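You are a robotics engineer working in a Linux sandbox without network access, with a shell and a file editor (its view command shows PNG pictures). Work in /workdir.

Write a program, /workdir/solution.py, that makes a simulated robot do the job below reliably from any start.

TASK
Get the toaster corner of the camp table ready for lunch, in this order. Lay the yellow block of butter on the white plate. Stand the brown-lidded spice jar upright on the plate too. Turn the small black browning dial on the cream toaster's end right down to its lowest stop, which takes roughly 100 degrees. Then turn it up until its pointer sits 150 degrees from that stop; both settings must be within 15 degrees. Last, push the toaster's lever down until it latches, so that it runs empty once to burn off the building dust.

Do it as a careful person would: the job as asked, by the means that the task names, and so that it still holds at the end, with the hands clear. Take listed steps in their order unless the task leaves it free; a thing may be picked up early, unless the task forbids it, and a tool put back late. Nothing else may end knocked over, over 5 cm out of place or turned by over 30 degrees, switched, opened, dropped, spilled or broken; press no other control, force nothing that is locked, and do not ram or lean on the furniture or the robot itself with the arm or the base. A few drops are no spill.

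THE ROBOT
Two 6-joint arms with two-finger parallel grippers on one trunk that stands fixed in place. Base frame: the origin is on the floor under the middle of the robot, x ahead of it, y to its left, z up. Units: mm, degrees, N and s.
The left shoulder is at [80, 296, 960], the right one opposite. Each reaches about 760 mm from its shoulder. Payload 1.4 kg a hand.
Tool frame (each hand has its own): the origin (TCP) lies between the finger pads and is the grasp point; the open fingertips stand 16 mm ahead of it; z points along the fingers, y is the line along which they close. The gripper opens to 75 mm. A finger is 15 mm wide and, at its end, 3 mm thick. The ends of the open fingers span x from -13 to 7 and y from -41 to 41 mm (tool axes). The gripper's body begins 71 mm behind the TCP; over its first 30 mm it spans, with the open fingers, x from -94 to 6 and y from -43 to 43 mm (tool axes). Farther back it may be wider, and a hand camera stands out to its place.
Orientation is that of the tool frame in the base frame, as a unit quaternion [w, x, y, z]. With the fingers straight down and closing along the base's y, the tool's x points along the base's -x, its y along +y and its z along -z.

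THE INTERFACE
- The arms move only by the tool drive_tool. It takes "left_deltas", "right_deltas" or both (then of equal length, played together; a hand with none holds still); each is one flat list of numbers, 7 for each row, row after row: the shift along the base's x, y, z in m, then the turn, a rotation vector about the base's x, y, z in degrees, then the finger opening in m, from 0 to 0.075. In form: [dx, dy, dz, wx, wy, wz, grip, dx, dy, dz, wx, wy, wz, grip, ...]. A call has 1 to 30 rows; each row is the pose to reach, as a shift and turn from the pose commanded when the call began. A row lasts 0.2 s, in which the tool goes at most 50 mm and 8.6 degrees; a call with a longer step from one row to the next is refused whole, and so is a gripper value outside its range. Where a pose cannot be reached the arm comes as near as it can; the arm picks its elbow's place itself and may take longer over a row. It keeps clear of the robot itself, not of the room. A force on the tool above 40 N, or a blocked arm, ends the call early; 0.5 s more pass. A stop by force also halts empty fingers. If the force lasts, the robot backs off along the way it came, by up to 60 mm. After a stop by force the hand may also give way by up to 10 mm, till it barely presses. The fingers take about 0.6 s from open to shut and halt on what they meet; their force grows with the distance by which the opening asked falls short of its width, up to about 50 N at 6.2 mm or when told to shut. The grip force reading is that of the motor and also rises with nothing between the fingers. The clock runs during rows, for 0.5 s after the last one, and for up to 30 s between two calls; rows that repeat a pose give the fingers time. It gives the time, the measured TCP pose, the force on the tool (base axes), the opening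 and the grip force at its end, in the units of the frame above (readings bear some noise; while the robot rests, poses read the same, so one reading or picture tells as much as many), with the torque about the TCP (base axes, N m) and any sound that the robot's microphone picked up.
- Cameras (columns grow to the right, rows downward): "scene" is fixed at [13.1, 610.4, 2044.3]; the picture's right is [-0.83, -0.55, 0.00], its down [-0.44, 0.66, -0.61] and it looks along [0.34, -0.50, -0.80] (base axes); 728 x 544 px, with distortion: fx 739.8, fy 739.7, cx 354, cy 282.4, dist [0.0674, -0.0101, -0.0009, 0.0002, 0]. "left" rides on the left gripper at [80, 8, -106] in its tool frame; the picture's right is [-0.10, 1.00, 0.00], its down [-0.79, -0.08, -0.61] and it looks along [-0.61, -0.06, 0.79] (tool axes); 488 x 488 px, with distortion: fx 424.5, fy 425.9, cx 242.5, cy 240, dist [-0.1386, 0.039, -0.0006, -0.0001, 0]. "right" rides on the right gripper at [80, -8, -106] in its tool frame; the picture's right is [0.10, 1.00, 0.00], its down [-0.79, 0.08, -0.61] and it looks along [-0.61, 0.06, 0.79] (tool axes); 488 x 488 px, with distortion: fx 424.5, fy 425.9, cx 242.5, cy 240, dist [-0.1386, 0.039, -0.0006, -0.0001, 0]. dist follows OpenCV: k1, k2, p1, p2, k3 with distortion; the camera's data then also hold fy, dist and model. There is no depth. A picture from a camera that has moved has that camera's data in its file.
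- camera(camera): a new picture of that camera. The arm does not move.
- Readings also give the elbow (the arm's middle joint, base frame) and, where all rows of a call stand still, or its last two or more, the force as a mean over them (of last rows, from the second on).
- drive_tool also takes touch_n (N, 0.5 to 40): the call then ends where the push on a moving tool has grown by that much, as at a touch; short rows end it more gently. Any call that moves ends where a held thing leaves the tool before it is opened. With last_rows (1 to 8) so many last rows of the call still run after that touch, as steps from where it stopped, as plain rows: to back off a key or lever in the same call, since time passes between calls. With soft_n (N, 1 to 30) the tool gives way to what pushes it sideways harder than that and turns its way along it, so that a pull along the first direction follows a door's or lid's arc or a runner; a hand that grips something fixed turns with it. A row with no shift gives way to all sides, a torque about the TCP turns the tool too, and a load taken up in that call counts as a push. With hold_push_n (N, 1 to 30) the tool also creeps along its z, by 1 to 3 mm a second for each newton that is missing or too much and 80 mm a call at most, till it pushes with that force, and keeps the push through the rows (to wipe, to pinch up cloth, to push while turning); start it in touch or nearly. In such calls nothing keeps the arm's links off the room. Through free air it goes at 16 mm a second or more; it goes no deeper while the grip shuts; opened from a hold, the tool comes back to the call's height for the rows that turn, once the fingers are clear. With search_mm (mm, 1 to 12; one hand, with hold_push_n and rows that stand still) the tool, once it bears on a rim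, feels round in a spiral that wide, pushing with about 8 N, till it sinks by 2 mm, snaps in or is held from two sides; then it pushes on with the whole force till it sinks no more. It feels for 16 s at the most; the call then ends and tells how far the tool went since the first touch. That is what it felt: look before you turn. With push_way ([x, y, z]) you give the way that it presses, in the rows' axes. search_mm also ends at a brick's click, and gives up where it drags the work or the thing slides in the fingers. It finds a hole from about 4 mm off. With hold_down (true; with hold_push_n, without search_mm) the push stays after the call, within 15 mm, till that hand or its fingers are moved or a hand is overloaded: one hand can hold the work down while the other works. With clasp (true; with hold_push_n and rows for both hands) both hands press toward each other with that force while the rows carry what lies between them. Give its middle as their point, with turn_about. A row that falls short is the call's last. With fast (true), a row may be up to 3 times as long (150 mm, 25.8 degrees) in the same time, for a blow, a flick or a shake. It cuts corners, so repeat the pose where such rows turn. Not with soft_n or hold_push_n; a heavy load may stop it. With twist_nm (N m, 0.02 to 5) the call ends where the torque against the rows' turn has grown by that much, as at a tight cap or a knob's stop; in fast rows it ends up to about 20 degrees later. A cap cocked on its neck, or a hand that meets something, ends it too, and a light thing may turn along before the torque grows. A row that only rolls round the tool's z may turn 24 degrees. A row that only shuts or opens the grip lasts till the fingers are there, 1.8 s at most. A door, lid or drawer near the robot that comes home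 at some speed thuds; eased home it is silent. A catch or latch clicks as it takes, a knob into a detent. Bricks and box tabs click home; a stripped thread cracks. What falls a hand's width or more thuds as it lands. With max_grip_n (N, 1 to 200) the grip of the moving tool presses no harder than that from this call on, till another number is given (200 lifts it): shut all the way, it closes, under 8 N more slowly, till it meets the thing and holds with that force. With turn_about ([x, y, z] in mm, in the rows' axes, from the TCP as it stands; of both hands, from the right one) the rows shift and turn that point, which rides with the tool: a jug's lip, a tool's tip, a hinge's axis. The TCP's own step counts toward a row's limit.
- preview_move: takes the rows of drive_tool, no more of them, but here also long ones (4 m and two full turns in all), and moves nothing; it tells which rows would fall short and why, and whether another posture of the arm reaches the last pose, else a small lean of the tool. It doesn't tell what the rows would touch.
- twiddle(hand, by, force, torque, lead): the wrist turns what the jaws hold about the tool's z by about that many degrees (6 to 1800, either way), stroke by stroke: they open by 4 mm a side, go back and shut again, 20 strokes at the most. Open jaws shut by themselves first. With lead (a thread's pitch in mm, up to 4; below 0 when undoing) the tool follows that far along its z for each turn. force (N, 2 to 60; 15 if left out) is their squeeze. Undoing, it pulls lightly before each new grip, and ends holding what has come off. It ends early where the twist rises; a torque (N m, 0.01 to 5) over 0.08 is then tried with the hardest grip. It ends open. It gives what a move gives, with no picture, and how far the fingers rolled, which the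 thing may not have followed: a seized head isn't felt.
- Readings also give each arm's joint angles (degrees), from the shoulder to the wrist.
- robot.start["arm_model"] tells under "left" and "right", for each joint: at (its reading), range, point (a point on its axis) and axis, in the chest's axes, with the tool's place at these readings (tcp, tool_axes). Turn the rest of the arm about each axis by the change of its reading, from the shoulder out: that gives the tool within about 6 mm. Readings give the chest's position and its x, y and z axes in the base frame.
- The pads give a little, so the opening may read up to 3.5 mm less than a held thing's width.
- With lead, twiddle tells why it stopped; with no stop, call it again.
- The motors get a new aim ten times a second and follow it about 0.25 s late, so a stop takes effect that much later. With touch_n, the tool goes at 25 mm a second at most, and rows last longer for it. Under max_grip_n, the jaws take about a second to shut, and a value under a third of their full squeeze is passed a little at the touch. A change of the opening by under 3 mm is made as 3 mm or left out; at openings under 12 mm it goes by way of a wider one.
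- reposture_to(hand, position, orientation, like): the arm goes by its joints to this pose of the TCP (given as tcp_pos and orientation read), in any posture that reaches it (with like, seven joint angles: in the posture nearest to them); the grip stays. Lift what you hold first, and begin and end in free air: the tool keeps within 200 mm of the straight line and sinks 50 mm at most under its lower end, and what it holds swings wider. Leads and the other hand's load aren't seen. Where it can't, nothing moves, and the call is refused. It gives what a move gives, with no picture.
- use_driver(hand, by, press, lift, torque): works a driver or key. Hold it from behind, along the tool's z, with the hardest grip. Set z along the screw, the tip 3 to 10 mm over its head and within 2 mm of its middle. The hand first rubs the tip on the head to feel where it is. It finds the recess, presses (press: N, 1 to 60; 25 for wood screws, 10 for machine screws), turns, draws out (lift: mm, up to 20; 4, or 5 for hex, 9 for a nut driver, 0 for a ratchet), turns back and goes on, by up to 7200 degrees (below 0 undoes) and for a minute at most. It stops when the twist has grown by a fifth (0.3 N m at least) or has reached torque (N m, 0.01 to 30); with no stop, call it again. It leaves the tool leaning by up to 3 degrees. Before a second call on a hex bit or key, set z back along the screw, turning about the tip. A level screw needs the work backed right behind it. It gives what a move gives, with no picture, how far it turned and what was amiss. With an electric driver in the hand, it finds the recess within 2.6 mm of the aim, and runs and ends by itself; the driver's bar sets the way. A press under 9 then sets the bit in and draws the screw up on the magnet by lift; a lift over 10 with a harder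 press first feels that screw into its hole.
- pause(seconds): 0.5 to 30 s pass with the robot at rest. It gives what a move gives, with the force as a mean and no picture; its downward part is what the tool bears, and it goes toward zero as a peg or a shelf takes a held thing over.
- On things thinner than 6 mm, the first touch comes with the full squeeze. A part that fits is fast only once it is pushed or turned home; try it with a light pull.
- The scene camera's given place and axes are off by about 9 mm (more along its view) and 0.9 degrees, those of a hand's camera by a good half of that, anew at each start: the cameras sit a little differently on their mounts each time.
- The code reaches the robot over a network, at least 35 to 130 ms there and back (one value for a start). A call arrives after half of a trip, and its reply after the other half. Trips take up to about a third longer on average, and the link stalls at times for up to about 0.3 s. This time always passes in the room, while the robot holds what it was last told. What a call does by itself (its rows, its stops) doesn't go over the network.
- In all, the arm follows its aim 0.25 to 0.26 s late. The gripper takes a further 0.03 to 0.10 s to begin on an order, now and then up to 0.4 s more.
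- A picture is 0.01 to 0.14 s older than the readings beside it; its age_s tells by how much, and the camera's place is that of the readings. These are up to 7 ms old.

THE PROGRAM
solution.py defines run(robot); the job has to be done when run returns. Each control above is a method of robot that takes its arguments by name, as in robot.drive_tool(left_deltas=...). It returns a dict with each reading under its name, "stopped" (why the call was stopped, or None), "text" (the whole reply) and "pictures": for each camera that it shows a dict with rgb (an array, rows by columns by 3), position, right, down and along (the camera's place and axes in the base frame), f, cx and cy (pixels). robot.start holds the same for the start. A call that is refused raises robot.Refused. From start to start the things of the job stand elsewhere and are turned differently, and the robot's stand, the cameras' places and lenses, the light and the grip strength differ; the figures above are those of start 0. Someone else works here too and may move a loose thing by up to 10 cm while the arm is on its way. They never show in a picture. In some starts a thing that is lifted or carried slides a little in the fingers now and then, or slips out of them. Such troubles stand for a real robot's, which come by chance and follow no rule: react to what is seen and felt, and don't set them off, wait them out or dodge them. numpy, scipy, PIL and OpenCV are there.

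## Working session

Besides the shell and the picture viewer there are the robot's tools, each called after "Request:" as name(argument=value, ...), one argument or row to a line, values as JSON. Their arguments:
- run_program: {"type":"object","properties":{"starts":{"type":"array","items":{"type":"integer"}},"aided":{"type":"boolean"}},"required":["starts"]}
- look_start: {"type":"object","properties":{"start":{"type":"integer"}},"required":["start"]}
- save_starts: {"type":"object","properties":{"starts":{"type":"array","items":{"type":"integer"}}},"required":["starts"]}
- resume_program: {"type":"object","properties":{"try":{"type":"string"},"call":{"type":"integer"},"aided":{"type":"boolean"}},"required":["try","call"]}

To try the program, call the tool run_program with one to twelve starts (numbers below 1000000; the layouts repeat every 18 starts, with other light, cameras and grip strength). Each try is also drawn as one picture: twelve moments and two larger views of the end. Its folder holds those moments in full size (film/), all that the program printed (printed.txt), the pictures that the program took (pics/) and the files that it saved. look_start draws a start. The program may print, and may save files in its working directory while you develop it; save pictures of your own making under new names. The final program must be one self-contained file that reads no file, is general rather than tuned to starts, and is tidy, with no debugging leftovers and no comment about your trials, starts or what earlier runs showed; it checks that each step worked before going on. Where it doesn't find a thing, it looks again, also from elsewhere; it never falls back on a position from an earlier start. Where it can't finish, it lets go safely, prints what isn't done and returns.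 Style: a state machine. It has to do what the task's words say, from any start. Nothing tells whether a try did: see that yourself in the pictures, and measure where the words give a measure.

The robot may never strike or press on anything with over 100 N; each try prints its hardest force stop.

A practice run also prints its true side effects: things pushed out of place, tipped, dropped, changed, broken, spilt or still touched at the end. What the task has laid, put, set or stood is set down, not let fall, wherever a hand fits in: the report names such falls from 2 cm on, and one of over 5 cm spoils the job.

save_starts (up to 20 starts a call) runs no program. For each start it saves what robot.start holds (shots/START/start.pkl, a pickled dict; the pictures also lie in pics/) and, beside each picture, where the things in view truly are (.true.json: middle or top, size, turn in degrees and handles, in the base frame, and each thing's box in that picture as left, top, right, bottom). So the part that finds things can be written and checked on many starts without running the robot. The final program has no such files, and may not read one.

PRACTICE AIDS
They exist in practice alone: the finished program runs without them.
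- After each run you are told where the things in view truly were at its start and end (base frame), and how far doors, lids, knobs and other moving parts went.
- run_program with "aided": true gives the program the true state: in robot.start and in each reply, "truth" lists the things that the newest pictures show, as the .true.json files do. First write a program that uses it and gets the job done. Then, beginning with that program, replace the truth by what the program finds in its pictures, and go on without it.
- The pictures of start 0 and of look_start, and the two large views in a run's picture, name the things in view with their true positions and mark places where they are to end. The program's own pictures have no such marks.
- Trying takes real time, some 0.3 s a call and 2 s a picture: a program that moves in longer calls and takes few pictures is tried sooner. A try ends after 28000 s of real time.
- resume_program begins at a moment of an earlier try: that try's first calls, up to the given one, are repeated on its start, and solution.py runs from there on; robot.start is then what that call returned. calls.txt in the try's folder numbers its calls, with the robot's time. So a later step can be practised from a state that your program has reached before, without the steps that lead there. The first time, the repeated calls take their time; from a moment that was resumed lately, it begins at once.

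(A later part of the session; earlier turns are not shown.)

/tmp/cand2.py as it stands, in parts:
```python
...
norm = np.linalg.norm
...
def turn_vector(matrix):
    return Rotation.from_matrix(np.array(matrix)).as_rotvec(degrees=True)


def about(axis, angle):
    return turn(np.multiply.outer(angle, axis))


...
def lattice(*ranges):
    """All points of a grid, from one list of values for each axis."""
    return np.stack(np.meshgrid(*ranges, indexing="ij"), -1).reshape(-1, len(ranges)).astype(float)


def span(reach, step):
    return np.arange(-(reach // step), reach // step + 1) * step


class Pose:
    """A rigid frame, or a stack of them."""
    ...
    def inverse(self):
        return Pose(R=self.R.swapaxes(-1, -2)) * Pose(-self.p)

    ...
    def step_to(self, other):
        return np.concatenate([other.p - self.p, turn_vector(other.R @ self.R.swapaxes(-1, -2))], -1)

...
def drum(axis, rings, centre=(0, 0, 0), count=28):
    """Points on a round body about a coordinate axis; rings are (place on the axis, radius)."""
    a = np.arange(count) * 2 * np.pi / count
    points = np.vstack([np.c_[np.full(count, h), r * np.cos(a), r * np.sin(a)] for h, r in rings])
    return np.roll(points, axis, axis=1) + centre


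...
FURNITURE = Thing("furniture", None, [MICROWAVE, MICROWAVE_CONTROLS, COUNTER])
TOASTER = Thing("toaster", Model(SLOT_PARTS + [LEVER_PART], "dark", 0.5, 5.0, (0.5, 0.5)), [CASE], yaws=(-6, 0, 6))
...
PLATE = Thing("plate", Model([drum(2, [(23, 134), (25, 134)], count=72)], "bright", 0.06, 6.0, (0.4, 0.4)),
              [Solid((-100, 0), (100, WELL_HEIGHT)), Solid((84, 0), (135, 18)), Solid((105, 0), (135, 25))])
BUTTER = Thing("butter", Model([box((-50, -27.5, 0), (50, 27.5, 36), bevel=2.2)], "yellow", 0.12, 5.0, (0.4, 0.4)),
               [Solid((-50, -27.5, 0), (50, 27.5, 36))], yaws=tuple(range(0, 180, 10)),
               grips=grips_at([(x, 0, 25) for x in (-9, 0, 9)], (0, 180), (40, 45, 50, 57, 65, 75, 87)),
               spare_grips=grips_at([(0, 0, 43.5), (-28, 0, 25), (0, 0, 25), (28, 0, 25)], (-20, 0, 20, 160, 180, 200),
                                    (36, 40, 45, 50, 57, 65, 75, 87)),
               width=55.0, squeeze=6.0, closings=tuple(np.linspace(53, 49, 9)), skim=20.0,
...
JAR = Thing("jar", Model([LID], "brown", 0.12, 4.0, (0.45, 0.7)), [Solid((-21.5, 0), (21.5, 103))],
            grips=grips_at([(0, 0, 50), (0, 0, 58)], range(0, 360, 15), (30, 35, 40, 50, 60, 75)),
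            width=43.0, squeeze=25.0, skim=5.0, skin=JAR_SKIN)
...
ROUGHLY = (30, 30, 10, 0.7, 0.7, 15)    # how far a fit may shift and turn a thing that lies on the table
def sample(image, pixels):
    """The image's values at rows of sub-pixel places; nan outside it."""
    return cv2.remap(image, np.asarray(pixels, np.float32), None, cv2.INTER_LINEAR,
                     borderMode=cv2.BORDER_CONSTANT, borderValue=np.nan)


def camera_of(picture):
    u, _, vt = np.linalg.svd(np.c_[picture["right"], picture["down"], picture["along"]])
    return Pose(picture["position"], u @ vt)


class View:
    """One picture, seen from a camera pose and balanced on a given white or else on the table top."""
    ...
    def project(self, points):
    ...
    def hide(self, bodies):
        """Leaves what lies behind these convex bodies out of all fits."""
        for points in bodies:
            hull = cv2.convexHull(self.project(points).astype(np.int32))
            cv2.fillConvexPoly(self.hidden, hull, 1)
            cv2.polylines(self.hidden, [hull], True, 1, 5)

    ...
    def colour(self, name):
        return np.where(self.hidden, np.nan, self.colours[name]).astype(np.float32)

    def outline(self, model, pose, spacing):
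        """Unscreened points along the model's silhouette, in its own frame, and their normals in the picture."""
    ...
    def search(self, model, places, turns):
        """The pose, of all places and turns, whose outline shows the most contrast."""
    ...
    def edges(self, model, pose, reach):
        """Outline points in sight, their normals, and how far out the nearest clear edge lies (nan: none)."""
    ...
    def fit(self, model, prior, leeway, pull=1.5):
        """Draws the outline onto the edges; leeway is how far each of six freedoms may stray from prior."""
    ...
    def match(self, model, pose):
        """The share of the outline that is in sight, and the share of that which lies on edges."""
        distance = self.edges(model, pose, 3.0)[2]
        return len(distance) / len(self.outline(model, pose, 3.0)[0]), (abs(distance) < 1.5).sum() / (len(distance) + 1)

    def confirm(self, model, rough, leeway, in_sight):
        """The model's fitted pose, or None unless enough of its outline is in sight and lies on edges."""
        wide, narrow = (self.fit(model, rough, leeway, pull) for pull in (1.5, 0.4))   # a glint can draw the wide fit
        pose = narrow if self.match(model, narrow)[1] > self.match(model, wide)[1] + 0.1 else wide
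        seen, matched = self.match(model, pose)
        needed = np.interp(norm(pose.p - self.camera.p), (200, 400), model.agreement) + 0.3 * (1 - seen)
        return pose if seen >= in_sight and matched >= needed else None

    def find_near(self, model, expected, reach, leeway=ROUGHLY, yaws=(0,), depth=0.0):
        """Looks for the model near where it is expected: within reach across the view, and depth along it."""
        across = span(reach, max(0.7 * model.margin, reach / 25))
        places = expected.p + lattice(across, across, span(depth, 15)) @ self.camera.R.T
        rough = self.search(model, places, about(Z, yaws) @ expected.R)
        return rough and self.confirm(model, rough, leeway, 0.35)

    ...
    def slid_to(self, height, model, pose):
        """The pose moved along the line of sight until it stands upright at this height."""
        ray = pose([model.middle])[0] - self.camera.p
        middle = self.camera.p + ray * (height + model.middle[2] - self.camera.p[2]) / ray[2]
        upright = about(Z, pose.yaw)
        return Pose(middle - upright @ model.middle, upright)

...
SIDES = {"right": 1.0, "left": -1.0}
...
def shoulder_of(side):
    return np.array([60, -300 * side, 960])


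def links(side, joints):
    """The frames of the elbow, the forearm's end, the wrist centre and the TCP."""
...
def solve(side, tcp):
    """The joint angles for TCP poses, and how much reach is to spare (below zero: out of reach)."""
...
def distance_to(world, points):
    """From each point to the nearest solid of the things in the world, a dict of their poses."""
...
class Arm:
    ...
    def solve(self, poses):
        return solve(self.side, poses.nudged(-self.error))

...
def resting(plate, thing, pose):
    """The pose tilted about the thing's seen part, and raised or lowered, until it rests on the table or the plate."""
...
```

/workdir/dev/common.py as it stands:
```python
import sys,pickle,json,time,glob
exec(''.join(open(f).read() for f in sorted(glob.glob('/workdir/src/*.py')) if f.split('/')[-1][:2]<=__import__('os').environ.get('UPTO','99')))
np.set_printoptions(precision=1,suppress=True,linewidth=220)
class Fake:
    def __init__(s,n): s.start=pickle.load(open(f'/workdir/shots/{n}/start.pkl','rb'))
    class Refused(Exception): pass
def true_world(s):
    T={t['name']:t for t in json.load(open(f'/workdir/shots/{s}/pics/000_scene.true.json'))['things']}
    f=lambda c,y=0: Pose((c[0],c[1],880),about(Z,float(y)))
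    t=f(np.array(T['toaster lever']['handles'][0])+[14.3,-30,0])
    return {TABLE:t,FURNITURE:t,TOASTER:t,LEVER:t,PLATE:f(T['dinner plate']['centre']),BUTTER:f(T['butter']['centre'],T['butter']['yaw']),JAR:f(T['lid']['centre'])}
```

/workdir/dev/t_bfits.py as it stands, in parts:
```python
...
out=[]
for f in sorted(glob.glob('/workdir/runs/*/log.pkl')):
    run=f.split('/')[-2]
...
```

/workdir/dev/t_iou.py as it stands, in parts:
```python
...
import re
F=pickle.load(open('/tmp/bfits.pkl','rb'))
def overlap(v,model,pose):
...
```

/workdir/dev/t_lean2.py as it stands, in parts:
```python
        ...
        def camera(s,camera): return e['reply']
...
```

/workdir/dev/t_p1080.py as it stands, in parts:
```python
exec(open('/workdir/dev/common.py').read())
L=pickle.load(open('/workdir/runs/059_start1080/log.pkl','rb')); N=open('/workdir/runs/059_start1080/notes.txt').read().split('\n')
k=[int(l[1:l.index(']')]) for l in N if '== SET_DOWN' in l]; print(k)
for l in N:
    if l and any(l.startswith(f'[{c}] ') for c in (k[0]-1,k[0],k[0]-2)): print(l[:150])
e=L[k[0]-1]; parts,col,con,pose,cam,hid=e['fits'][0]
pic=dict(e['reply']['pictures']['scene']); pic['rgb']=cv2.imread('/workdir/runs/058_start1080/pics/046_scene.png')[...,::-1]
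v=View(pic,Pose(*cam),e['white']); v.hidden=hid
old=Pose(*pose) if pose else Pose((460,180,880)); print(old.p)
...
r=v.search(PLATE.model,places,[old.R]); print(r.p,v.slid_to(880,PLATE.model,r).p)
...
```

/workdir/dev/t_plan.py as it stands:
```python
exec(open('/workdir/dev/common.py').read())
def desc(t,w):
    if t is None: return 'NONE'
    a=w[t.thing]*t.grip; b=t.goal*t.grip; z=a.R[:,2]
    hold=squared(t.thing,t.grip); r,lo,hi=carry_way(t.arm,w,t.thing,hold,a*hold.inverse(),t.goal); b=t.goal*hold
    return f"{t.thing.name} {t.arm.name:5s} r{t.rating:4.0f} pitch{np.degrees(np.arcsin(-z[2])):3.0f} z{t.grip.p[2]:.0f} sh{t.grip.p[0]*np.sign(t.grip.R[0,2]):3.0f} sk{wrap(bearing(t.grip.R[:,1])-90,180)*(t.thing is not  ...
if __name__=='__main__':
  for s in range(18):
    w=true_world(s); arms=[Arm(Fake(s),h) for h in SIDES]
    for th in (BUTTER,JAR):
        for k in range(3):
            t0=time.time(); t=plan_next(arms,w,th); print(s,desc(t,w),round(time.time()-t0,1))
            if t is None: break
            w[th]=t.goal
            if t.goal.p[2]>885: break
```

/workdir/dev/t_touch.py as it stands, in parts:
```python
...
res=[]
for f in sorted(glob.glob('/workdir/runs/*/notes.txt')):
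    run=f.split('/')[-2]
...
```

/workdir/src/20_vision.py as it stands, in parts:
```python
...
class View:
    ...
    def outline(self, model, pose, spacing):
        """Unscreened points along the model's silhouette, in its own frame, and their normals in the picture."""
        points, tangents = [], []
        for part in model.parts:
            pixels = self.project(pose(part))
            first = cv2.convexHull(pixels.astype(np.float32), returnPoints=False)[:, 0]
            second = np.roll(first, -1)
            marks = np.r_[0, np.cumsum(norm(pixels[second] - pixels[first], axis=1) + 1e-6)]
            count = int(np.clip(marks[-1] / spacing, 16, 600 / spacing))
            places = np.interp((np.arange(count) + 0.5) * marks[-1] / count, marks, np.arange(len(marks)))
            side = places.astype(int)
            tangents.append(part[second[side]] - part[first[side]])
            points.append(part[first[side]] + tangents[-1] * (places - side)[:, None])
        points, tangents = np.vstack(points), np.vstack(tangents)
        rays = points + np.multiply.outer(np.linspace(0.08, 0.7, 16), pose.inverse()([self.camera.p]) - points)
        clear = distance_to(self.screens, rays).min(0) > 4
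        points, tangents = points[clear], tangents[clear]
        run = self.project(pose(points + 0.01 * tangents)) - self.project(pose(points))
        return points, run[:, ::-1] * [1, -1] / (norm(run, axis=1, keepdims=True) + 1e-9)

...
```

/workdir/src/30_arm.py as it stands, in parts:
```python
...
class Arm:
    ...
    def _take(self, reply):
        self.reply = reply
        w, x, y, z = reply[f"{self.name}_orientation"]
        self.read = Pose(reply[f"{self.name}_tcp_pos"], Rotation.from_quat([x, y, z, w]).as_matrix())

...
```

View /tmp/o.png

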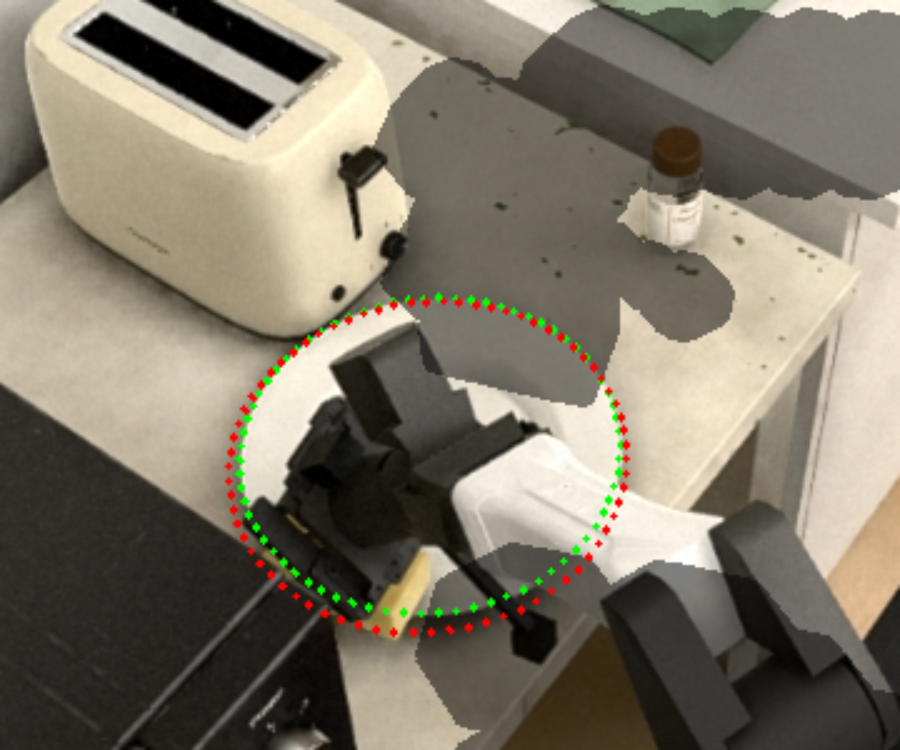

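```bash
cd /workdir; sed -i 's/e=L\[k\[0\]-1\]/e=L[k[1]-1]/; s/for c in (k\[0\]-1,k\[0\],k\[0\]-2)/for c in (k[1]-1,k[1])/' dev/t_p1080.py; cat >> dev/t_p1080.py <<'E'
places=old.p+lattice(across,across,[0]); r=v.search(PLATE.model,places,[old.R]); print('plane',r.p,v.confirm(PLATE.model,r,ROUGHLY,0.35) and v.match(PLATE.model,v.confirm(PLATE.model,r,ROUGHLY,0.35)), v.match(PLATE.model,v.fit(PLATE.model,r,ROUGHLY)))
E
python3 dev/t_p1080.py; grep -n "find_near" src/*.py
```

```text
[45, 75, 103]
[74]  l t166 n22 at [460. 203. 927.] off [-0.8 -0.5 -1.  -0.2  0.8 -0.2] dq [-24.2 -39.1  63.9 -40.5 -11.9 -24.7] strain [ 0.2 -0.5 -0.5 -1.2  0.6  0.
[75]   locate bright 1 (array([467. , 179.3, 885.9]), -0.7, [0.59, 0.55])
[75]   locate brown 1 (array([ 468.7, -194.3,  882.7]), 1.9, [1.0, 0.95])
[75] == SET_DOWN
[467.  179.3 885.9]
[463.2 115.7 929.1] [486.8  90.5 880. ]
[487.8  89.1 880. ] (0.3815789473684211, np.float64(0.0))
[487.4  89.1 880. ] (0.375, np.float64(0.0))
old (0.5897435897435898, np.float64(0.07526881720430108))
true [486.8  90.  882.6] (0.3287671232876712, np.float64(0.9795918367346939))
plane [484.6  86.9 885.9] None (0.3424657534246575, np.float64(0.9803921568627451))
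src/20_vision.py:150:    def find_near(self, model, expected, reach, leeway=ROUGHLY, yaws=(0,), depth=0.0):
src/20_vision.py:170:            seen = self.find_near(model, pose, reach, (40, 40, 25, 4, 4, 1))
src/50_job.py:146:        seen = view.find_near(thing.model, self.world[thing], reach)
src/50_job.py:163:        seen = view.find_near(model, expected, reach, leeway, yaws, depth=reach / 2)
src/50_job.py:473:            up, down = (view.find_near(LEVER.model, self.world[LEVER].shifted(-depth * Z), 15, (8, 8, 4, 0.3, 0.3, 0.3))
```

View /tmp/o.png

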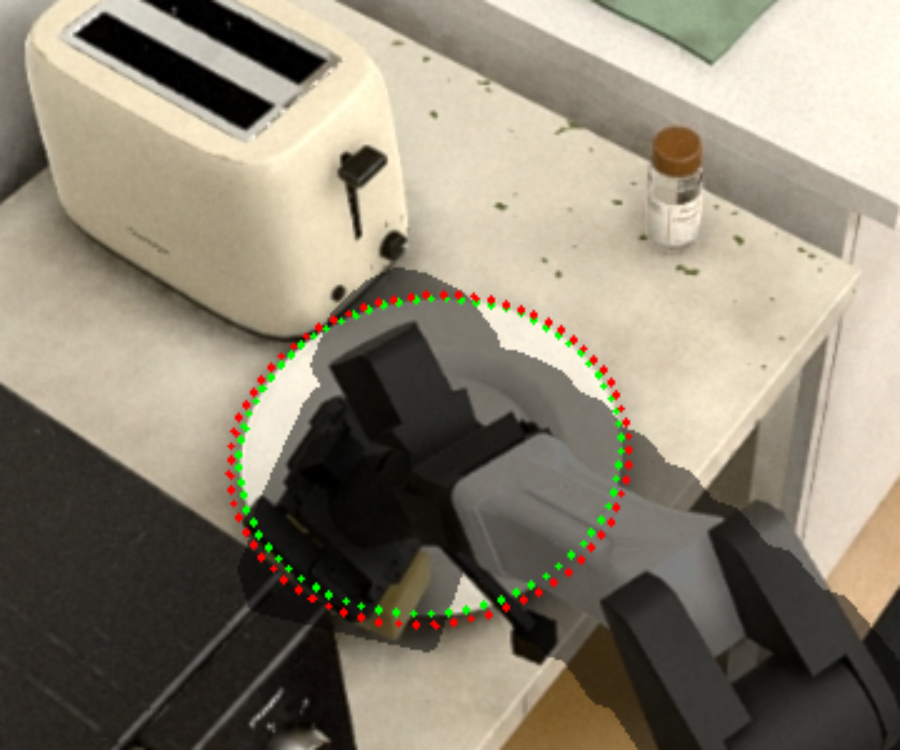

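```bash
cd /workdir; cat > dev/t_change.py <<'E'
exec(open('/workdir/dev/common.py').read())
from multiprocessing import Pool
TH={'bright':PLATE,'yellow':BUTTER,'brown':JAR}
def one(f):
    run=f.split('/')[-2]; out=[]
    L=pickle.load(open(f,'rb')); N=open(f.replace('log.pkl','notes.txt')).read().split('\n')
    states=[(int(l[1:l.index(']')]),l.split('== ')[1].split()[0]) for l in N if '== ' in l]
    known={}
    for i,e in enumerate(L):
        if e['call']!='camera' or e['kw']['camera']!='scene': continue
        st=[s for k,s in states if k<=i][-1]; pic=e['reply']['pictures']['scene']
        for parts,col,con,pose,cam,hid in e.get('fits',[]):
            if col not in TH or (col=='brown' and parts[0][:,2].max()<90): continue
            th=TH[col]; v=View(pic,Pose(*cam),e['white']); v.hidden=hid
            if st in('PICK','CARRY') and th in known:
                old=known[th]; across=span(110,4.0)
                rough=v.search(th.model,old.p+lattice(across,across,[0]),[old.R])
                new=rough and v.confirm(th.model,rough,ROUGHLY,0.0)
                d=lambda p: p and round(norm((v.slid_to(old.p[2],th.model,p).p-old.p)[:2]))
                out.append((run,i+1,th.name,d(pose and Pose(*pose)),d(new),new and np.round(v.match(th.model,new),2).tolist()))
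            elif pose: known[th]=v.slid_to(880 if th is PLATE else 883,th.model,Pose(*pose))
    return out
with Pool(4) as p: R=sum(p.map(one,[f for f in sorted(glob.glob('/workdir/runs/*/log.pkl')) if int(f.split('/')[-2][:3])>=43]),[])
pickle.dump(R,open('/tmp/change.pkl','wb'))
for name in ('plate','butter','jar'):
    g=[r for r in R if r[2]==name]; print(name,len(g),'old none',sum(r[3] is None for r in g),'new none',[(t,sum(r[4] is None or r[5][0]<t for r in g)) for t in (0.35,0.3,0.25,0.2,0.15)])
    for r in g:
        if (r[4] or 0)>9 or (r[3] or 0)>9: print('   ',r)
E
nproc; time python3 dev/t_change.py
```

```text
2
plate 406 old none 62 new none [(0.35, 55), (0.3, 45), (0.25, 39), (0.2, 30), (0.15, 23)]
    ('048_start1028', 66, 'plate', 89, 89, [0.41, 0.99])
    ('048_start1028', 71, 'plate', 89, 89, [0.63, 0.98])
    ('059_start1072', 53, 'plate', None, 134, [0.96, 0.46])
    ('059_start1072', 55, 'plate', None, 128, [0.98, 0.45])
    ('059_start1072', 59, 'plate', None, 127, [0.98, 0.43])
    ('059_start1072', 89, 'plate', 530, None, None)
    ('059_start1072', 95, 'plate', None, 122, [1.0, 0.42])
butter 193 old none 56 new none [(0.35, 55), (0.3, 51), (0.25, 47), (0.2, 44), (0.15, 42)]
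    ('043_start1002', 112, 'butter', None, 41, [0.08, 0.83])
    ('059_start1076', 55, 'butter', None, 25, [0.28, 0.64])
jar 209 old none 50 new none [(0.35, 51), (0.3, 50), (0.25, 50), (0.2, 50), (0.15, 50)]
real	0m31.216s
user	0m53.673s
sys	0m5.044s
```

```bash
cd /workdir; grep "locate\|==\|TROUBLE" runs/059_start1072/notes.txt | cut -c1-130 | head -90; COLS=2 python3 dev/overlay.py runs/059_start1072 /tmp/o.png 4 89
```

```text
[0] == PARK
[2] == ORIENT
[3]   locate dark 3 (array([620. , -78. , 875.4]), 0.1, [1.0, 0.9])
[4]   locate dark 3 (array([625.7, -71.5, 878.3]), 0.1, [1.0, 0.91])
[4]   locate bright 1 (array([ 711.7, -342.3,  884.2]), 4.1, [1.0, 0.4])
[7]   locate dark 4 (array([669.1, -24. , 887.2]), -0.4, [1.0, 0.94])
[12]   locate dark 4 (array([598. , -89.4, 860.7]), -3.8, [1.0, 0.93])
[18]   locate bright 1 None
[18]   locate dark 3 (array([619.5, -76.9, 880.2]), 0.2, [1.0, 0.96])
[18]   locate dark 3 (array([625.2, -76.5, 878.1]), 0.3, [1.0, 0.99])
[18]   locate brown 1 None
[21]   locate bright 1 (array([ 712.6, -355.9,  897.4]), 4.1, [0.47, 0.7])
[21]   locate bright 1 (array([ 717.8, -331.9,  880.3]), 4.1, [0.46, 0.67])
[21]   locate brown 1 None
[24]   locate bright 1 None
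[24]   locate dark 3 None
[27]   locate bright 1 (array([ 664.1, -364.8,  923.7]), 4.1, [1.0, 0.51])
[27]   locate bright 1 (array([ 710.7, -315.1,  885.2]), 4.1, [1.0, 0.51])
[27]   locate brown 1 None
[30]   locate bright 1 None
[30]   locate dark 3 (array([622.9, -78.9, 879.3]), 0.1, [0.43, 0.97])
[30]   locate dark 3 (array([621.7, -78.3, 879.4]), 0.1, [0.43, 0.97])
[30]   locate brown 1 (array([ 490.3, -259.9,  883.8]), -2.2, [1.0, 0.97])
[30] == SURVEY
[31]   locate dark 3 (array([625.7, -71.4, 878.3]), 0.1, [1.0, 0.91])
[31]   locate bright 1 None
[34]   locate dark 3 (array([623.3, -75.8, 877.1]), 0.2, [1.0, 0.99])
[34]   locate dark 3 (array([621.4, -78.3, 879.6]), 0.2, [1.0, 0.99])
[34]   locate bright 1 (array([418.9,  90.7, 882.4]), 0.8, [0.75, 0.99])
[34]   locate yellow 1 (array([ 393.6, -107.9,  881.3]), 165.1, [1.0, 0.91])
[38]   locate bright 1 (array([422.4,  92.8, 879.3]), 0.8, [0.74, 0.99])
[38]   locate bright 1 (array([422.8,  95.4, 880. ]), 0.8, [0.74, 0.99])
[38]   locate brown 1 (array([ 494.1, -255. ,  880.1]), -2.5, [0.36, 0.92])
[38] == CHOOSE
[38] == PICK butter left 21 goal [427.7 122.9 886. ]
[41]   locate yellow 1 (array([ 404.6, -103.5,  873.6]), 166.5, [1.0, 0.99])
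[44]   locate yellow 1 (array([ 396.9, -104.9,  881.4]), 165.6, [1.0, 0.89])
[53]   locate bright 1 None
[53] == CARRY
[55]   locate bright 1 None
[59]   locate bright 1 None
[59] == SET_DOWN
[66] == PARK
[68] == SURVEY
[69]   locate dark 3 (array([625.8, -71.5, 878.3]), 0.1, [1.0, 0.91])
[69]   locate bright 1 None
[72]   locate dark 3 (array([623. , -76. , 877.3]), 0.2, [1.0, 0.99])
[72]   locate dark 3 (array([621.7, -78.3, 879.5]), 0.2, [1.0, 0.99])
[72]   locate bright 1 (array([418.7,  90.4, 883. ]), 1.2, [0.7, 0.99])
[72]   locate yellow 1 None
[75]   locate bright 1 (array([408.9,  81.5, 874.4]), 1.3, [0.95, 0.99])
[75]   locate bright 1 (array([423.6,  96. , 880. ]), 1.3, [0.95, 0.99])
[75]   locate yellow 1 (array([441.6, 124.6, 880.4]), 168.4, [1.0, 0.95])
[79]   locate bright 1 (array([422.5,  92.9, 878.1]), 1.2, [0.67, 0.99])
[79]   locate bright 1 (array([423.6,  96. , 880. ]), 1.2, [0.67, 0.99])
[79]   locate brown 1 (array([ 490.9, -255.3,  882.3]), -2.4, [0.44, 0.94])
[79] == CHOOSE
[79] == PICK jar right 25 goal [423.6  56.  886. ]
[82]   locate brown 1 (array([ 492.3, -261.7,  876.9]), -2.4, [1.0, 0.99])
[84]   locate brown 1 (array([ 501.6, -252. ,  879.9]), -2.4, [1.0, 0.85])
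[89]   locate bright 1 (array([437.2, 107. , 883.5]), 4.3, [1.0, 0.69])
[89] == REPLAN
[89] == CARRY
[91]   locate bright 1 None
[95]   locate bright 1 None
[95] == SET_DOWN
[100] == PARK
[102] == SURVEY
[103]   locate dark 3 (array([625.8, -71.2, 878.3]), -0.0, [1.0, 0.91])
[103]   locate bright 1 None
[106]   locate dark 3 (array([618.7, -72.4, 881.2]), 0.1, [1.0, 0.96])
[106]   locate dark 3 (array([620.3, -78.7, 879.9]), 0.1, [1.0, 0.96])
[106]   locate bright 1 (array([423.3,  92.3, 879.8]), -0.5, [0.68, 0.99])
[106]   locate yellow 1 None
[109]   locate bright 1 (array([408.8,  81.6, 874.6]), -0.4, [0.96, 0.94])
[109]   locate bright 1 (array([422.9,  92.1, 880. ]), -0.4, [0.96, 0.94])
[109]   locate yellow 1 (array([438.7, 120.8, 881.8]), 167.8, [0.79, 0.98])
[113]   locate bright 1 (array([421.9,  98.4, 878.9]), -0.5, [0.69, 0.99])
[113]   locate bright 1 (array([422.9,  92.2, 880. ]), -0.5, [0.69, 0.99])
[113]   locate brown 1 None
[116]   locate bright 1 (array([408.8,  80.7, 874.5]), -0.4, [0.96, 0.94])
[116]   locate bright 1 (array([422.9,  92.1, 880. ]), -0.4, [0.96, 0.94])
[116]   locate brown 1 (array([438.4,  64.8, 889. ]), -0.7, [1.0, 0.97])
[116] == CHOOSE
[116] == REACH_DIAL
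[119]   locate dark 3 (array([616.5, -72.3, 882.4]), 0.7, [0.72, 0.99])
[120] == DIAL_DOWN
[121]   locate dark 3 (array([619.5, -78.9, 879.7]), -0.2, [0.92, 0.96])
[123]   locate dark 3 (array([619.6, -82.6, 880.8]), -0.2, [0.82, 0.98])
[130]   locate dark 3 (array([622.1, -75.5, 878.6]), -0.0, [0.45, 0.97])
```

View /tmp/o.png

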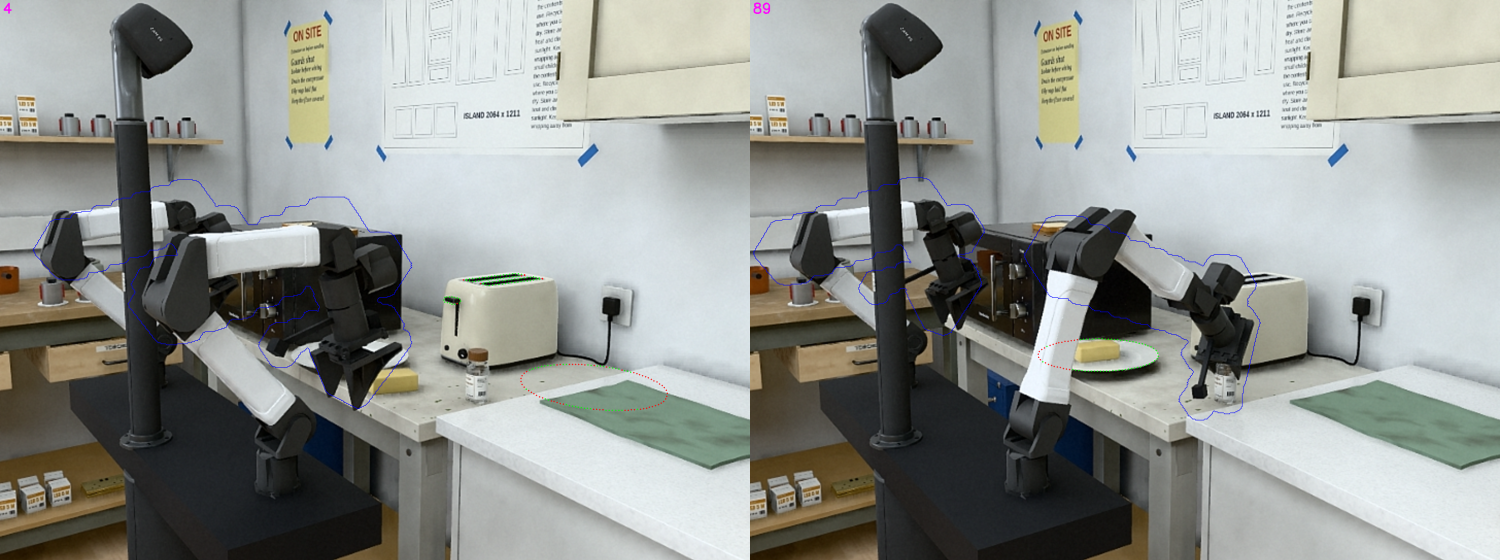

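```bash
cd /workdir; cat > dev/t_pfits.py <<'E'
exec(open('/workdir/dev/common.py').read())
from multiprocessing import Pool
import re
def one(f):
    run=f.split('/')[-2]; out=[]
    L=pickle.load(open(f,'rb')); N=open(f.replace('log.pkl','notes.txt')).read().split('\n')
    states=[(int(l[1:l.index(']')]),l.split('== ')[1].split()[0]) for l in N if '== ' in l]
    toaster=None; Q={}
    for i,e in enumerate(L):
        for h in SIDES:
            r=e['reply']
            if h+'_tcp_pos' in r:
                w,x,y,z=r[h+'_orientation']; Q[h]=solve(SIDES[h],Pose(r[h+'_tcp_pos'],Rotation.from_quat([x,y,z,w]).as_matrix()))[0]
        if e['call']!='camera' or e['kw']['camera']!='scene': continue
        st=[s for k,s in states if k<=i][-1]; pic=e['reply']['pictures']['scene']
        for parts,col,con,pose,cam,hid in e.get('fits',[]):
            v=View(pic,Pose(*cam),e['white']); v.hidden=hid.copy()
            if col=='dark' and len(parts)==3 and pose: toaster=v.slid_to(880,TOASTER.model,Pose(*pose))
            if col!='bright' or not pose or toaster is None: continue
            P=Pose(*pose); a=v.match(PLATE.model,P)
            ball = drum(2, [(-1, 0.5), (0, 1.15), (1, 0.5)], count=8)
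            for h in Q:
                v.hide([np.vstack([shoulder_of(SIDES[h])+50*ball,links(SIDES[h],Q[h])[0].p+50*ball])])
            b=v.match(PLATE.model,P)
            v.screens={FURNITURE:P.inverse()*toaster,TOASTER:P.inverse()*toaster}
            pts,_=View.outline(v,PLATE.model,P,3.0); v.screens={}
            # fine line of sight
            pts,n,d=v.edges(PLATE.model,P,3.0); W=P(pts); rays=W+np.multiply.outer(np.linspace(0.01,0.6,60),v.camera.p-W)
            clear=distance_to({FURNITURE:toaster,TOASTER:toaster},rays).min(0)>4
            c=(b[0]*clear.mean(),(abs(d[clear])<1.5).sum()/(clear.sum()+1))
            out.append((round(float(c[1]),2),round(float(c[0]),2),np.round(a,2).tolist(),np.round(b,2).tolist(),run.replace('_start','/'),i+1,st,(toaster.inverse()*v.slid_to(880,PLATE.model,P)).p[:2].round().tolist()))
    return out
with Pool(2) as p: R=sum(p.map(one,[f for f in sorted(glob.glob('/workdir/runs/*/log.pkl')) if int(f.split('/')[-2][:3])>=43]),[])
for grp in (('SURVEY','ORIENT'),('PICK','CARRY')):
    g=sorted(r for r in R if r[6] in grp); print(grp,len(g),'plain',np.percentile([r[2][1] for r in g],[0,1,5,25]).round(2).tolist(),'upper arm',np.percentile([r[3][1] for r in g],[0,1,5,25]).round(2).tolist(),'screened',np.percentile([r[0] for r in g],[0,1,5,25]).round(2).tolist())
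    for r in g[:12]: print('  ',r)
    print('  lowest plain',[(r[2],r[4],r[5]) for r in sorted(g,key=lambda r:r[2][1])[:12]])
E
time python3 dev/t_pfits.py; ls shots | wc -l; ls dev
```

```text
('SURVEY', 'ORIENT') 394 plain [0.4, 0.67, 0.7, 0.9] upper arm [0.4, 0.67, 0.7, 0.9] screened [0.47, 0.94, 0.97, 0.98]
   (0.47, 0.48, [1.0, 0.4], [1.0, 0.4], '059/1072', 4, 'ORIENT', [102.0, -255.0])
   (0.88, 0.57, [0.72, 0.72], [0.72, 0.72], '047/1013', 50, 'SURVEY', [-149.0, 202.0])
   (0.94, 0.57, [0.72, 0.77], [0.72, 0.77], '047/1013', 67, 'SURVEY', [-149.0, 203.0])
   (0.94, 0.64, [0.89, 0.72], [0.89, 0.72], '048/1031', 17, 'SURVEY', [-149.0, 199.0])
   (0.94, 0.64, [0.89, 0.72], [0.89, 0.72], '048/1031', 52, 'SURVEY', [-149.0, 200.0])
   (0.94, 0.64, [0.89, 0.74], [0.89, 0.74], '048/1031', 81, 'SURVEY', [-149.0, 200.0])
   (0.95, 0.64, [0.89, 0.73], [0.89, 0.73], '048/1031', 5, 'ORIENT', [-149.0, 200.0])
   (0.95, 0.64, [0.89, 0.73], [0.89, 0.73], '048/1031', 143, 'SURVEY', [-149.0, 199.0])
   (0.96, 0.54, [0.66, 0.8], [0.66, 0.8], '048/1034', 4, 'ORIENT', [-161.0, 214.0])
   (0.96, 0.54, [0.66, 0.8], [0.66, 0.8], '048/1034', 16, 'SURVEY', [-161.0, 214.0])
   (0.96, 0.54, [0.66, 0.8], [0.66, 0.8], '057/1034', 16, 'SURVEY', [-161.0, 214.0])
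   (0.96, 0.54, [0.7, 0.78], [0.7, 0.78], '044/1013', 87, 'SURVEY', [-149.0, 203.0])
  lowest plain [([1.0, 0.4], '059/1072', 4), ([0.74, 0.63], '059/1080', 189), ([0.76, 0.66], '059/1080', 112), ([0.81, 0.67], '059/1080', 54), ([0.81, 0.67], '059/1080', 85), ([0.91, 0.67], '054/1069', 73), ([0.92, 0.67], '054/1069', 138), ([0.81, 0.68], '059/1080', 16), ([0.81, 0.68], '059/1080', 27), ([0.82, 0.68], '059/1080', 4), ([0.83, 0.68], '054/1062', 67), ([1.0, 0.68], '054/1069', 46)]
('PICK', 'CARRY') 345 plain [0.54, 0.58, 0.68, 0.86] upper arm [0.54, 0.58, 0.68, 0.87] screened [0.9, 0.93, 0.96, 0.98]
   (0.9, 0.37, [0.37, 0.9], [0.37, 0.9], '044/1022', 78, 'CARRY', [-192.0, 211.0])
   (0.91, 0.48, [0.74, 0.66], [0.74, 0.66], '048/1031', 71, 'CARRY', [-149.0, 199.0])
   (0.92, 0.32, [0.39, 0.81], [0.39, 0.81], '048/1027', 70, 'CARRY', [-171.0, 199.0])
   (0.93, 0.38, [0.38, 0.93], [0.38, 0.93], '043/1009', 101, 'CARRY', [-168.0, 199.0])
   (0.93, 0.64, [0.88, 0.73], [0.88, 0.73], '048/1031', 33, 'PICK', [-149.0, 200.0])
   (0.94, 0.49, [0.5, 0.92], [0.49, 0.94], '048/1026', 31, 'PICK', [-164.0, 215.0])
   (0.94, 0.61, [0.86, 0.73], [0.86, 0.73], '048/1031', 36, 'CARRY', [-149.0, 199.0])
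   (0.94, 0.64, [0.89, 0.72], [0.89, 0.72], '048/1031', 67, 'CARRY', [-149.0, 200.0])
   (0.94, 0.64, [0.89, 0.73], [0.89, 0.73], '048/1031', 64, 'PICK', [-149.0, 200.0])
   (0.94, 0.76, [0.76, 0.94], [0.76, 0.94], '044/1022', 51, 'CARRY', [-192.0, 212.0])
   (0.95, 0.38, [0.38, 0.95], [0.38, 0.95], '053/1058', 30, 'PICK', [-194.0, 219.0])
   (0.95, 0.42, [0.57, 0.76], [0.57, 0.76], '044/1013', 77, 'CARRY', [-149.0, 202.0])
  lowest plain [([0.55, 0.54], '052/1011', 39), ([0.59, 0.55], '059/1080', 75), ([0.64, 0.57], '043/1010', 98), ([0.61, 0.58], '052/1011', 67), ([0.65, 0.59], '059/1080', 103), ([0.64, 0.59], '054/1062', 85), ([0.5, 0.61], '054/1064', 87), ([0.84, 0.62], '054/1069', 65), ([0.58, 0.63], '054/1064', 60), ([0.58, 0.65], '048/1031', 40), ([0.74, 0.66], '048/1031', 71), ([0.6, 0.66], '044/1019', 70)]
120
ba.py
build.sh
common.py
e1.py
e2.py
e3.py
ed.py
handshape.py
kin.py
kin0.py
kin_lib.py
lib.py
lying_data.py
m0.png
m1.png
m2.png
mont.py
n.sh
overlay.py
rec.py
rec0.py
replay.py
slots.py
slots2.py
summ.py
t_all.py
t_anchor.py
t_bfits.py
t_but.py
t_cams.py
t_case.py
t_change.py
t_close.py
t_depth.py
t_dial.py
t_dial2.py
t_dial3.py
t_finger.py
t_flat.py
t_glint.py
t_glint2.py
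t_grips.py
t_hand.py
t_held.py
t_held2.py
t_iou.py
t_knob.py
t_lag.py
t_land.py
t_lean.py
t_lean2.py
t_lean3.py
t_level.py
t_lid.py
t_log.py
t_look.py
t_lying.py
t_moved.py
t_occl.py
t_occl2.py
t_occl3.py
t_over.py
t_p1080.py
t_park.py
t_pfits.py
t_plan.py
t_plate.py
t_play.py
t_push.py
t_retry.py
t_retry2.py
t_scene.py
t_shape.py
t_size.py
t_skew.py
t_slide.py
t_stats.py
t_stiff.py
t_stiff2.py
t_stops.py
t_strokes.py
t_tiles.py
t_tiles2.py
t_touch.py
t_way.py
tr.sh
v.png
v2.png
vis.py
x_base.py
x_drop.py
x_grip.py
x_land.py
x_lever.py
x_lever1.py
x_lever2.py
x_look.py
x_nudge.py
x_shape.py
x_slip.py
real	0m17.228s
user	0m27.023s
sys	0m3.371s
```

```bash
cd /workdir; cat > dev/t_1076.py <<'E'
exec(open('/workdir/dev/common.py').read())
F=pickle.load(open('/tmp/bfits.pkl','rb'))
for f in F:
    if f['run']=='059_start1076' and f['call'] in (17,22,25):
        v=View(f['pic'],Pose(*f['campose']),f['white']); v.hidden=f['hid']; m=BUTTER.model; P=Pose(*f['pose']); print(f['call'],f['note'])
        for yaw in range(0,180,15):
            across=span(60,3.5); places=P.p+(lattice(across,across,[0]) if f['cam']=='scene' else lattice(across,across,span(22,15))@v.camera.R.T)
            r=v.search(m,places,[about(Z,yaw)])
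            points, normals = v.outline(m, r, 8.0); outward = m.margin * normals @ v.camera.R.T[:2]
            i,o=(sample(v.colour('yellow'),v.project(r(points)+w*outward)[None]) for w in (-1,1)); sc=np.nan_to_num(np.clip((i-o)/m.contrast,-1,1.3)).mean()
            c=v.confirm(m,r,ROUGHLY if f['cam']=='scene' else (20,20,12,2,2,6),0.35)
            print('  ',yaw,r.p.round(),round(float(sc),2),c and (c.p.round(),round(float(c.yaw)),np.round(v.match(m,c),2).tolist()))
        if f['call']==17: cv2.imwrite('/tmp/o.png',cv2.resize(np.hstack([f['pic']['rgb'][360:460,340:440,::-1],cv2.cvtColor((np.nan_to_num(v.colour('yellow'))[360:460,340:440]*600).clip(0,255).astype(np.uint8),cv2.COLOR_GRAY2BGR)]),None,fx=5,fy=5,interpolation=cv2.INTER_NEAREST))
E
python3 dev/t_1076.py
```

```text
17 [17]   locate yellow 1 (array([447.4,  49.5, 878. ]), 78.9, [0.61, 0.72])
   0 [468.  28. 878.] 0.54 (array([465.,  23., 880.]), -11, [0.39, 0.95])
   15 [465.  39. 878.] 0.53 (array([465.,  25., 878.]), -10, [0.39, 0.95])
   30 [507.  91. 878.] 0.44 None
   45 [465.  39. 878.] 0.49 (array([460.,  42., 880.]), 57, [0.49, 0.56])
   60 [454.  46. 878.] 0.55 (array([453.,  48., 877.]), 69, [0.53, 0.65])
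   75 [447.  46. 878.] 0.7 (array([448.,  52., 876.]), 78, [0.59, 0.75])
   90 [440.  49. 878.] 0.7 (array([446.,  53., 875.]), 82, [0.63, 0.73])
   105 [437.  46. 878.] 0.53 (array([445.,  54., 875.]), 82, [0.63, 0.73])
   120 [416.  53. 878.] 0.36 None
   135 [465.   7. 878.] 0.48 (array([466.,  18., 881.]), 164, [0.44, 0.88])
   150 [461.  14. 878.] 0.5 (array([466.,  19., 881.]), 167, [0.39, 0.95])
   165 [465.  21. 878.] 0.61 (array([465.,  21., 880.]), 168, [0.39, 0.95])
22 [22]   locate yellow 1 (array([457.5,  57. , 885.6]), 72.6, [1.0, 0.47])
   0 [474.  37. 883.] 0.68 (array([466.,  14., 875.]), -12, [0.94, 0.98])
   15 [475.  38. 880.] 0.65 (array([466.,  14., 875.]), -12, [0.94, 0.98])
   30 [481.  66. 890.] 0.57 None
   45 [465.  42. 876.] 0.67 None
   60 [459.  66. 913.] 0.63 (array([466.,  78., 921.]), 73, [0.93, 0.49])
   75 [465.  64. 913.] 0.85 (array([467.,  77., 920.]), 74, [0.93, 0.51])
   90 [489.  44. 908.] 0.44 (array([476.,  41., 905.]), 79, [0.89, 0.44])
   105 [484.  63. 900.] 0.61 (array([481.,  78., 897.]), 103, [0.97, 0.42])
   120 [478.  38. 877.] 0.72 None
   135 [474.  37. 883.] 0.69 (array([465.,  16., 875.]), 165, [0.95, 0.85])
   150 [467.  39. 883.] 0.73 (array([466.,  14., 875.]), 168, [0.94, 0.98])
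   165 [471.  38. 883.] 0.83 (array([466.,  14., 875.]), 168, [0.94, 0.98])
25 [25]   locate yellow 1 (array([456.3,  63. , 884.4]), 71.9, [0.91, 0.72])
   0 [473.  43. 882.] 0.78 (array([456.,   7., 869.]), -6, [0.92, 0.95])
   15 [473.  44. 879.] 0.65 (array([459.,  14., 872.]), -7, [0.92, 0.72])
   30 [463.  47. 878.] 0.57 (array([459.,  14., 872.]), -7, [0.92, 0.73])
   45 [453.  49. 881.] 0.56 None
   60 [451.  60. 905.] 0.68 None
   75 [458.  44. 895.] 0.77 (array([462.,  55., 905.]), 82, [0.89, 0.45])
   90 [468.  42. 896.] 0.73 None
   105 [478.  54. 899.] 0.62 (array([469.,  57., 901.]), 90, [0.88, 0.44])
   120 [473.  43. 882.] 0.56 None
   135 [476.  42. 883.] 0.6 None
   150 [449.  50. 881.] 0.65 (array([453.,  22., 874.]), 170, [0.9, 0.66])
   165 [473.  43. 882.] 0.68 (array([456.,   7., 869.]), 174, [0.92, 0.95])
```

View /tmp/o.png

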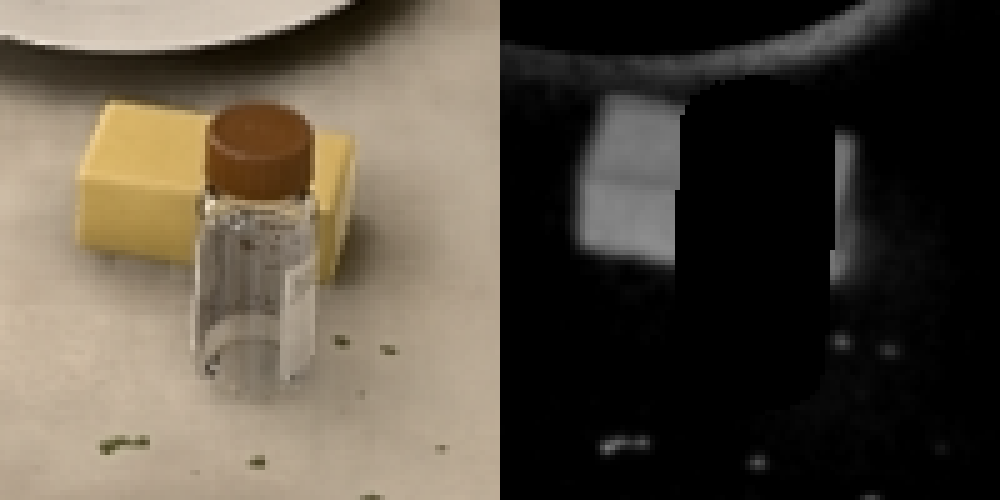

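```bash
cd /workdir; cat > dev/t_rim.py <<'E'
exec(open('/workdir/dev/common.py').read())
def tilt(P): return turn_vector(P.R@about(Z,-P.yaw)).round(1)
def dense(th,n):
    s=th.skin
    for _ in range(n): s=np.unique(((s[:,None]+s)/2).reshape(-1,3).round(3),axis=0)
    import dataclasses; return dataclasses.replace(th,skin=s)
plate=Pose((478,92,880)); b=Pose((458,207,904),about(Z,-169.))
for n in (0,1,2):
    th=dense(BUTTER,n); t=time.time(); r=resting(plate,th,b); print(n,len(th.skin),r([BUTTER.model.middle])[0],tilt(r),round(time.time()-t,3))
d='/workdir/runs/058_start1080/pics/'
L=pickle.load(open('/workdir/runs/059_start1080/log.pkl','rb')); white=[e['white'] for e in L if e['call']=='camera' and e['kw']['camera']=='left' and 'white' in e][0]
print([l[:120] for l in open('/workdir/runs/059_start1080/notes.txt') if 'correct left' in l or 'mount left' in l][:6])
for k in ('060_left','064_left','075_left','091_left'):
    pic=json.load(open(d+k+'.json')); pic['rgb']=cv2.imread(d+k+'.png')[...,::-1]
    v=View(pic,camera_of(pic),white)
    for R0 in (b,r):
        s=v.find_near(BUTTER.model,R0,45,(20,20,12,2,2,6),(-8,0,8),22)
        print(k,s and (s([BUTTER.model.middle])[0],round(float(s.yaw)),tilt(s),np.round(v.match(BUTTER.model,s),2).tolist()))
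E
python3 dev/t_rim.py; cat dev/t_plate.py | head -30
```

```text
0 30 [458.  207.  920.1] [-20.  -4.  -0.] 0.003
1 135 [458.  207.  922.7] [0. 0. 0.] 0.009
2 765 [458.  207.  922.9] [0. 0. 0.] 0.058
['[12]   mount left [ 2.5  2.2  1.   0.  -0.1  0.1]\n', '[12]   correct left by [ 2.  -1.8 -2.3  0.5 -3.7 -1. ] error [ 6.6 -7.4 -2.3  0.5 -3.7 -1. ]\n', '[59]   correct left by [-2.1  0.1  7.7  0.   4.  -0.2] error [ 4.5 -7.3  5.4  0.6  0.3 -1.2]\n', '[63]   correct left by [-0.3  2.  -1.7  0.7 -1.2  0.1] error [ 4.2 -5.3  3.7  1.2 -0.9 -1.1]\n']
060_left (array([464.3, 208.5, 916.7]), -168, array([ 5. ,  2.6, -0.1]), [1.0, 0.98])
060_left (array([464.3, 208.5, 916.7]), -168, array([ 5. ,  2.6, -0.1]), [1.0, 0.98])
064_left (array([463.8, 208.8, 918.3]), -168, array([ 5.1,  3. , -0.1]), [1.0, 0.86])
064_left (array([463.8, 208.8, 918.3]), -168, array([ 5.1,  3. , -0.1]), [1.0, 0.86])
075_left (array([464. , 208.6, 916.7]), -168, array([ 5.3,  2.6, -0.1]), [1.0, 0.99])
075_left (array([464. , 208.6, 916.7]), -168, array([ 5.3,  2.6, -0.1]), [1.0, 0.99])
091_left (array([463.6, 209. , 917. ]), -168, array([ 4.9,  2.8, -0.1]), [1.0, 0.98])
091_left (array([463.6, 209. , 917. ]), -168, array([ 5. ,  2.7, -0.1]), [1.0, 0.98])
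exec(open('/workdir/dev/t_plan.py').read().split("if __name__")[0])
rng=np.random.default_rng(int(sys.argv[1]))
for n in range(int(sys.argv[2])):
    s=int(rng.integers(18)); arms=[Arm(Fake(s),h) for h in SIDES]
    for _ in range(500):
        w=true_world(s); d=about(Z,rng.uniform(0,360))@[rng.uniform(40,100),0,0]
        w[PLATE]=w[PLATE].shifted(d); pts=w[PLATE](drum(2,[(24,134)],count=60))
        gap=distance_to(without(without(without(w,PLATE),TABLE),BUTTER),pts).min()
        if gap>2 and w[TABLE].inverse()(w[PLATE].p[None])[0,0]>-275+60 and distance_to({BUTTER:w[BUTTER]},pts).min()>2 and norm(w[BUTTER].p-w[PLATE].p)>140: break
    else: continue
    out=f"{n} start {s} moved {d[:2].round()} rel {(w[PLATE].p-w[TOASTER].p)[:2].round()}"
    for th in (BUTTER,JAR):
        for k in range(4):
            t=plan_next(arms,w,th); out+=' | '+(f"{t.thing.name[0]}{t.arm.name[0]}{t.rating:.0f}" if t else 'NONE')
            if t is None: break
            w[t.thing]=t.goal
            if t.goal.p[2]>885 and t.thing is th: break
        if t is None: break
    p=plan_strokes(arms,w); q=plan_push(arms,w)
    print(out,'| dial',f"{p[0].name[0]}{p[1]}:{p[2]:.0f},{p[3]:.0f}" if p else 'NONE','| lever',q[0].name if q else 'NONE',flush=True)
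```

```bash
cd /workdir; cat > dev/t_rim2.py <<'E'
exec(open('/workdir/dev/common.py').read())
import dataclasses
def sk(a,b): return dataclasses.replace(BUTTER,skin=lattice(np.linspace(-50,50,a),np.linspace(-27.5,27.5,b),(0,36)))
plate=Pose((0,0,880)); ref=sk(41,23); E={}
for r in range(40,180,4):
    for yaw in (0,30,60,90):
        b=Pose((r,0,890),about(Z,float(yaw))); R=resting(plate,ref,b)
        for k in ((5,3),(9,5),(11,7),(15,9)): E.setdefault(k,[]).append((norm(R.step_to(resting(plate,sk(*k),b))[3:]).round(),r,yaw))
for k,v in E.items(): a=np.array(v)[:,0]; print(k,np.percentile(a,[50,75,90,97,100]),(a>8).mean().round(2),[(int(e),r,y) for e,r,y in v if e>8][:30])
E
python3 dev/t_rim2.py
```

```text
(5, 3) [ 2.   6.  18.2 29.7 53. ] 0.2 [(10, 104, 0), (18, 104, 90), (22, 108, 0), (28, 108, 90), (30, 112, 0), (32, 112, 90), (36, 116, 0), (26, 116, 90), (30, 120, 0), (18, 120, 30), (13, 120, 60), (26, 124, 0), (24, 124, 30), (24, 124, 60), (16, 124, 90), (25, 128, 30), (25, 128, 60), (9, 132, 30), (12, 136, 60), (14, 144, 30), (10, 144, 60), (9, 148, 30), (10, 152, 30), (12, 156, 0), (9, 156, 60), (53, 164, 60), (9, 168, 30), (20, 176, 30)]
(9, 5) [ 0.   3.   8.  14.7 24. ] 0.07 [(10, 116, 0), (16, 120, 0), (22, 124, 0), (24, 128, 0), (15, 128, 30), (24, 128, 90), (13, 136, 30), (12, 136, 60), (10, 160, 30), (10, 168, 30)]
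(11, 7) [ 0.   2.   6.2 11.7 24. ] 0.04 [(16, 124, 0), (24, 128, 0), (16, 128, 90), (16, 132, 60), (12, 136, 30), (10, 136, 60)]
(15, 9) [ 0.  2.  4.  8. 18.] 0.01 [(18, 128, 0), (12, 136, 30)]
```

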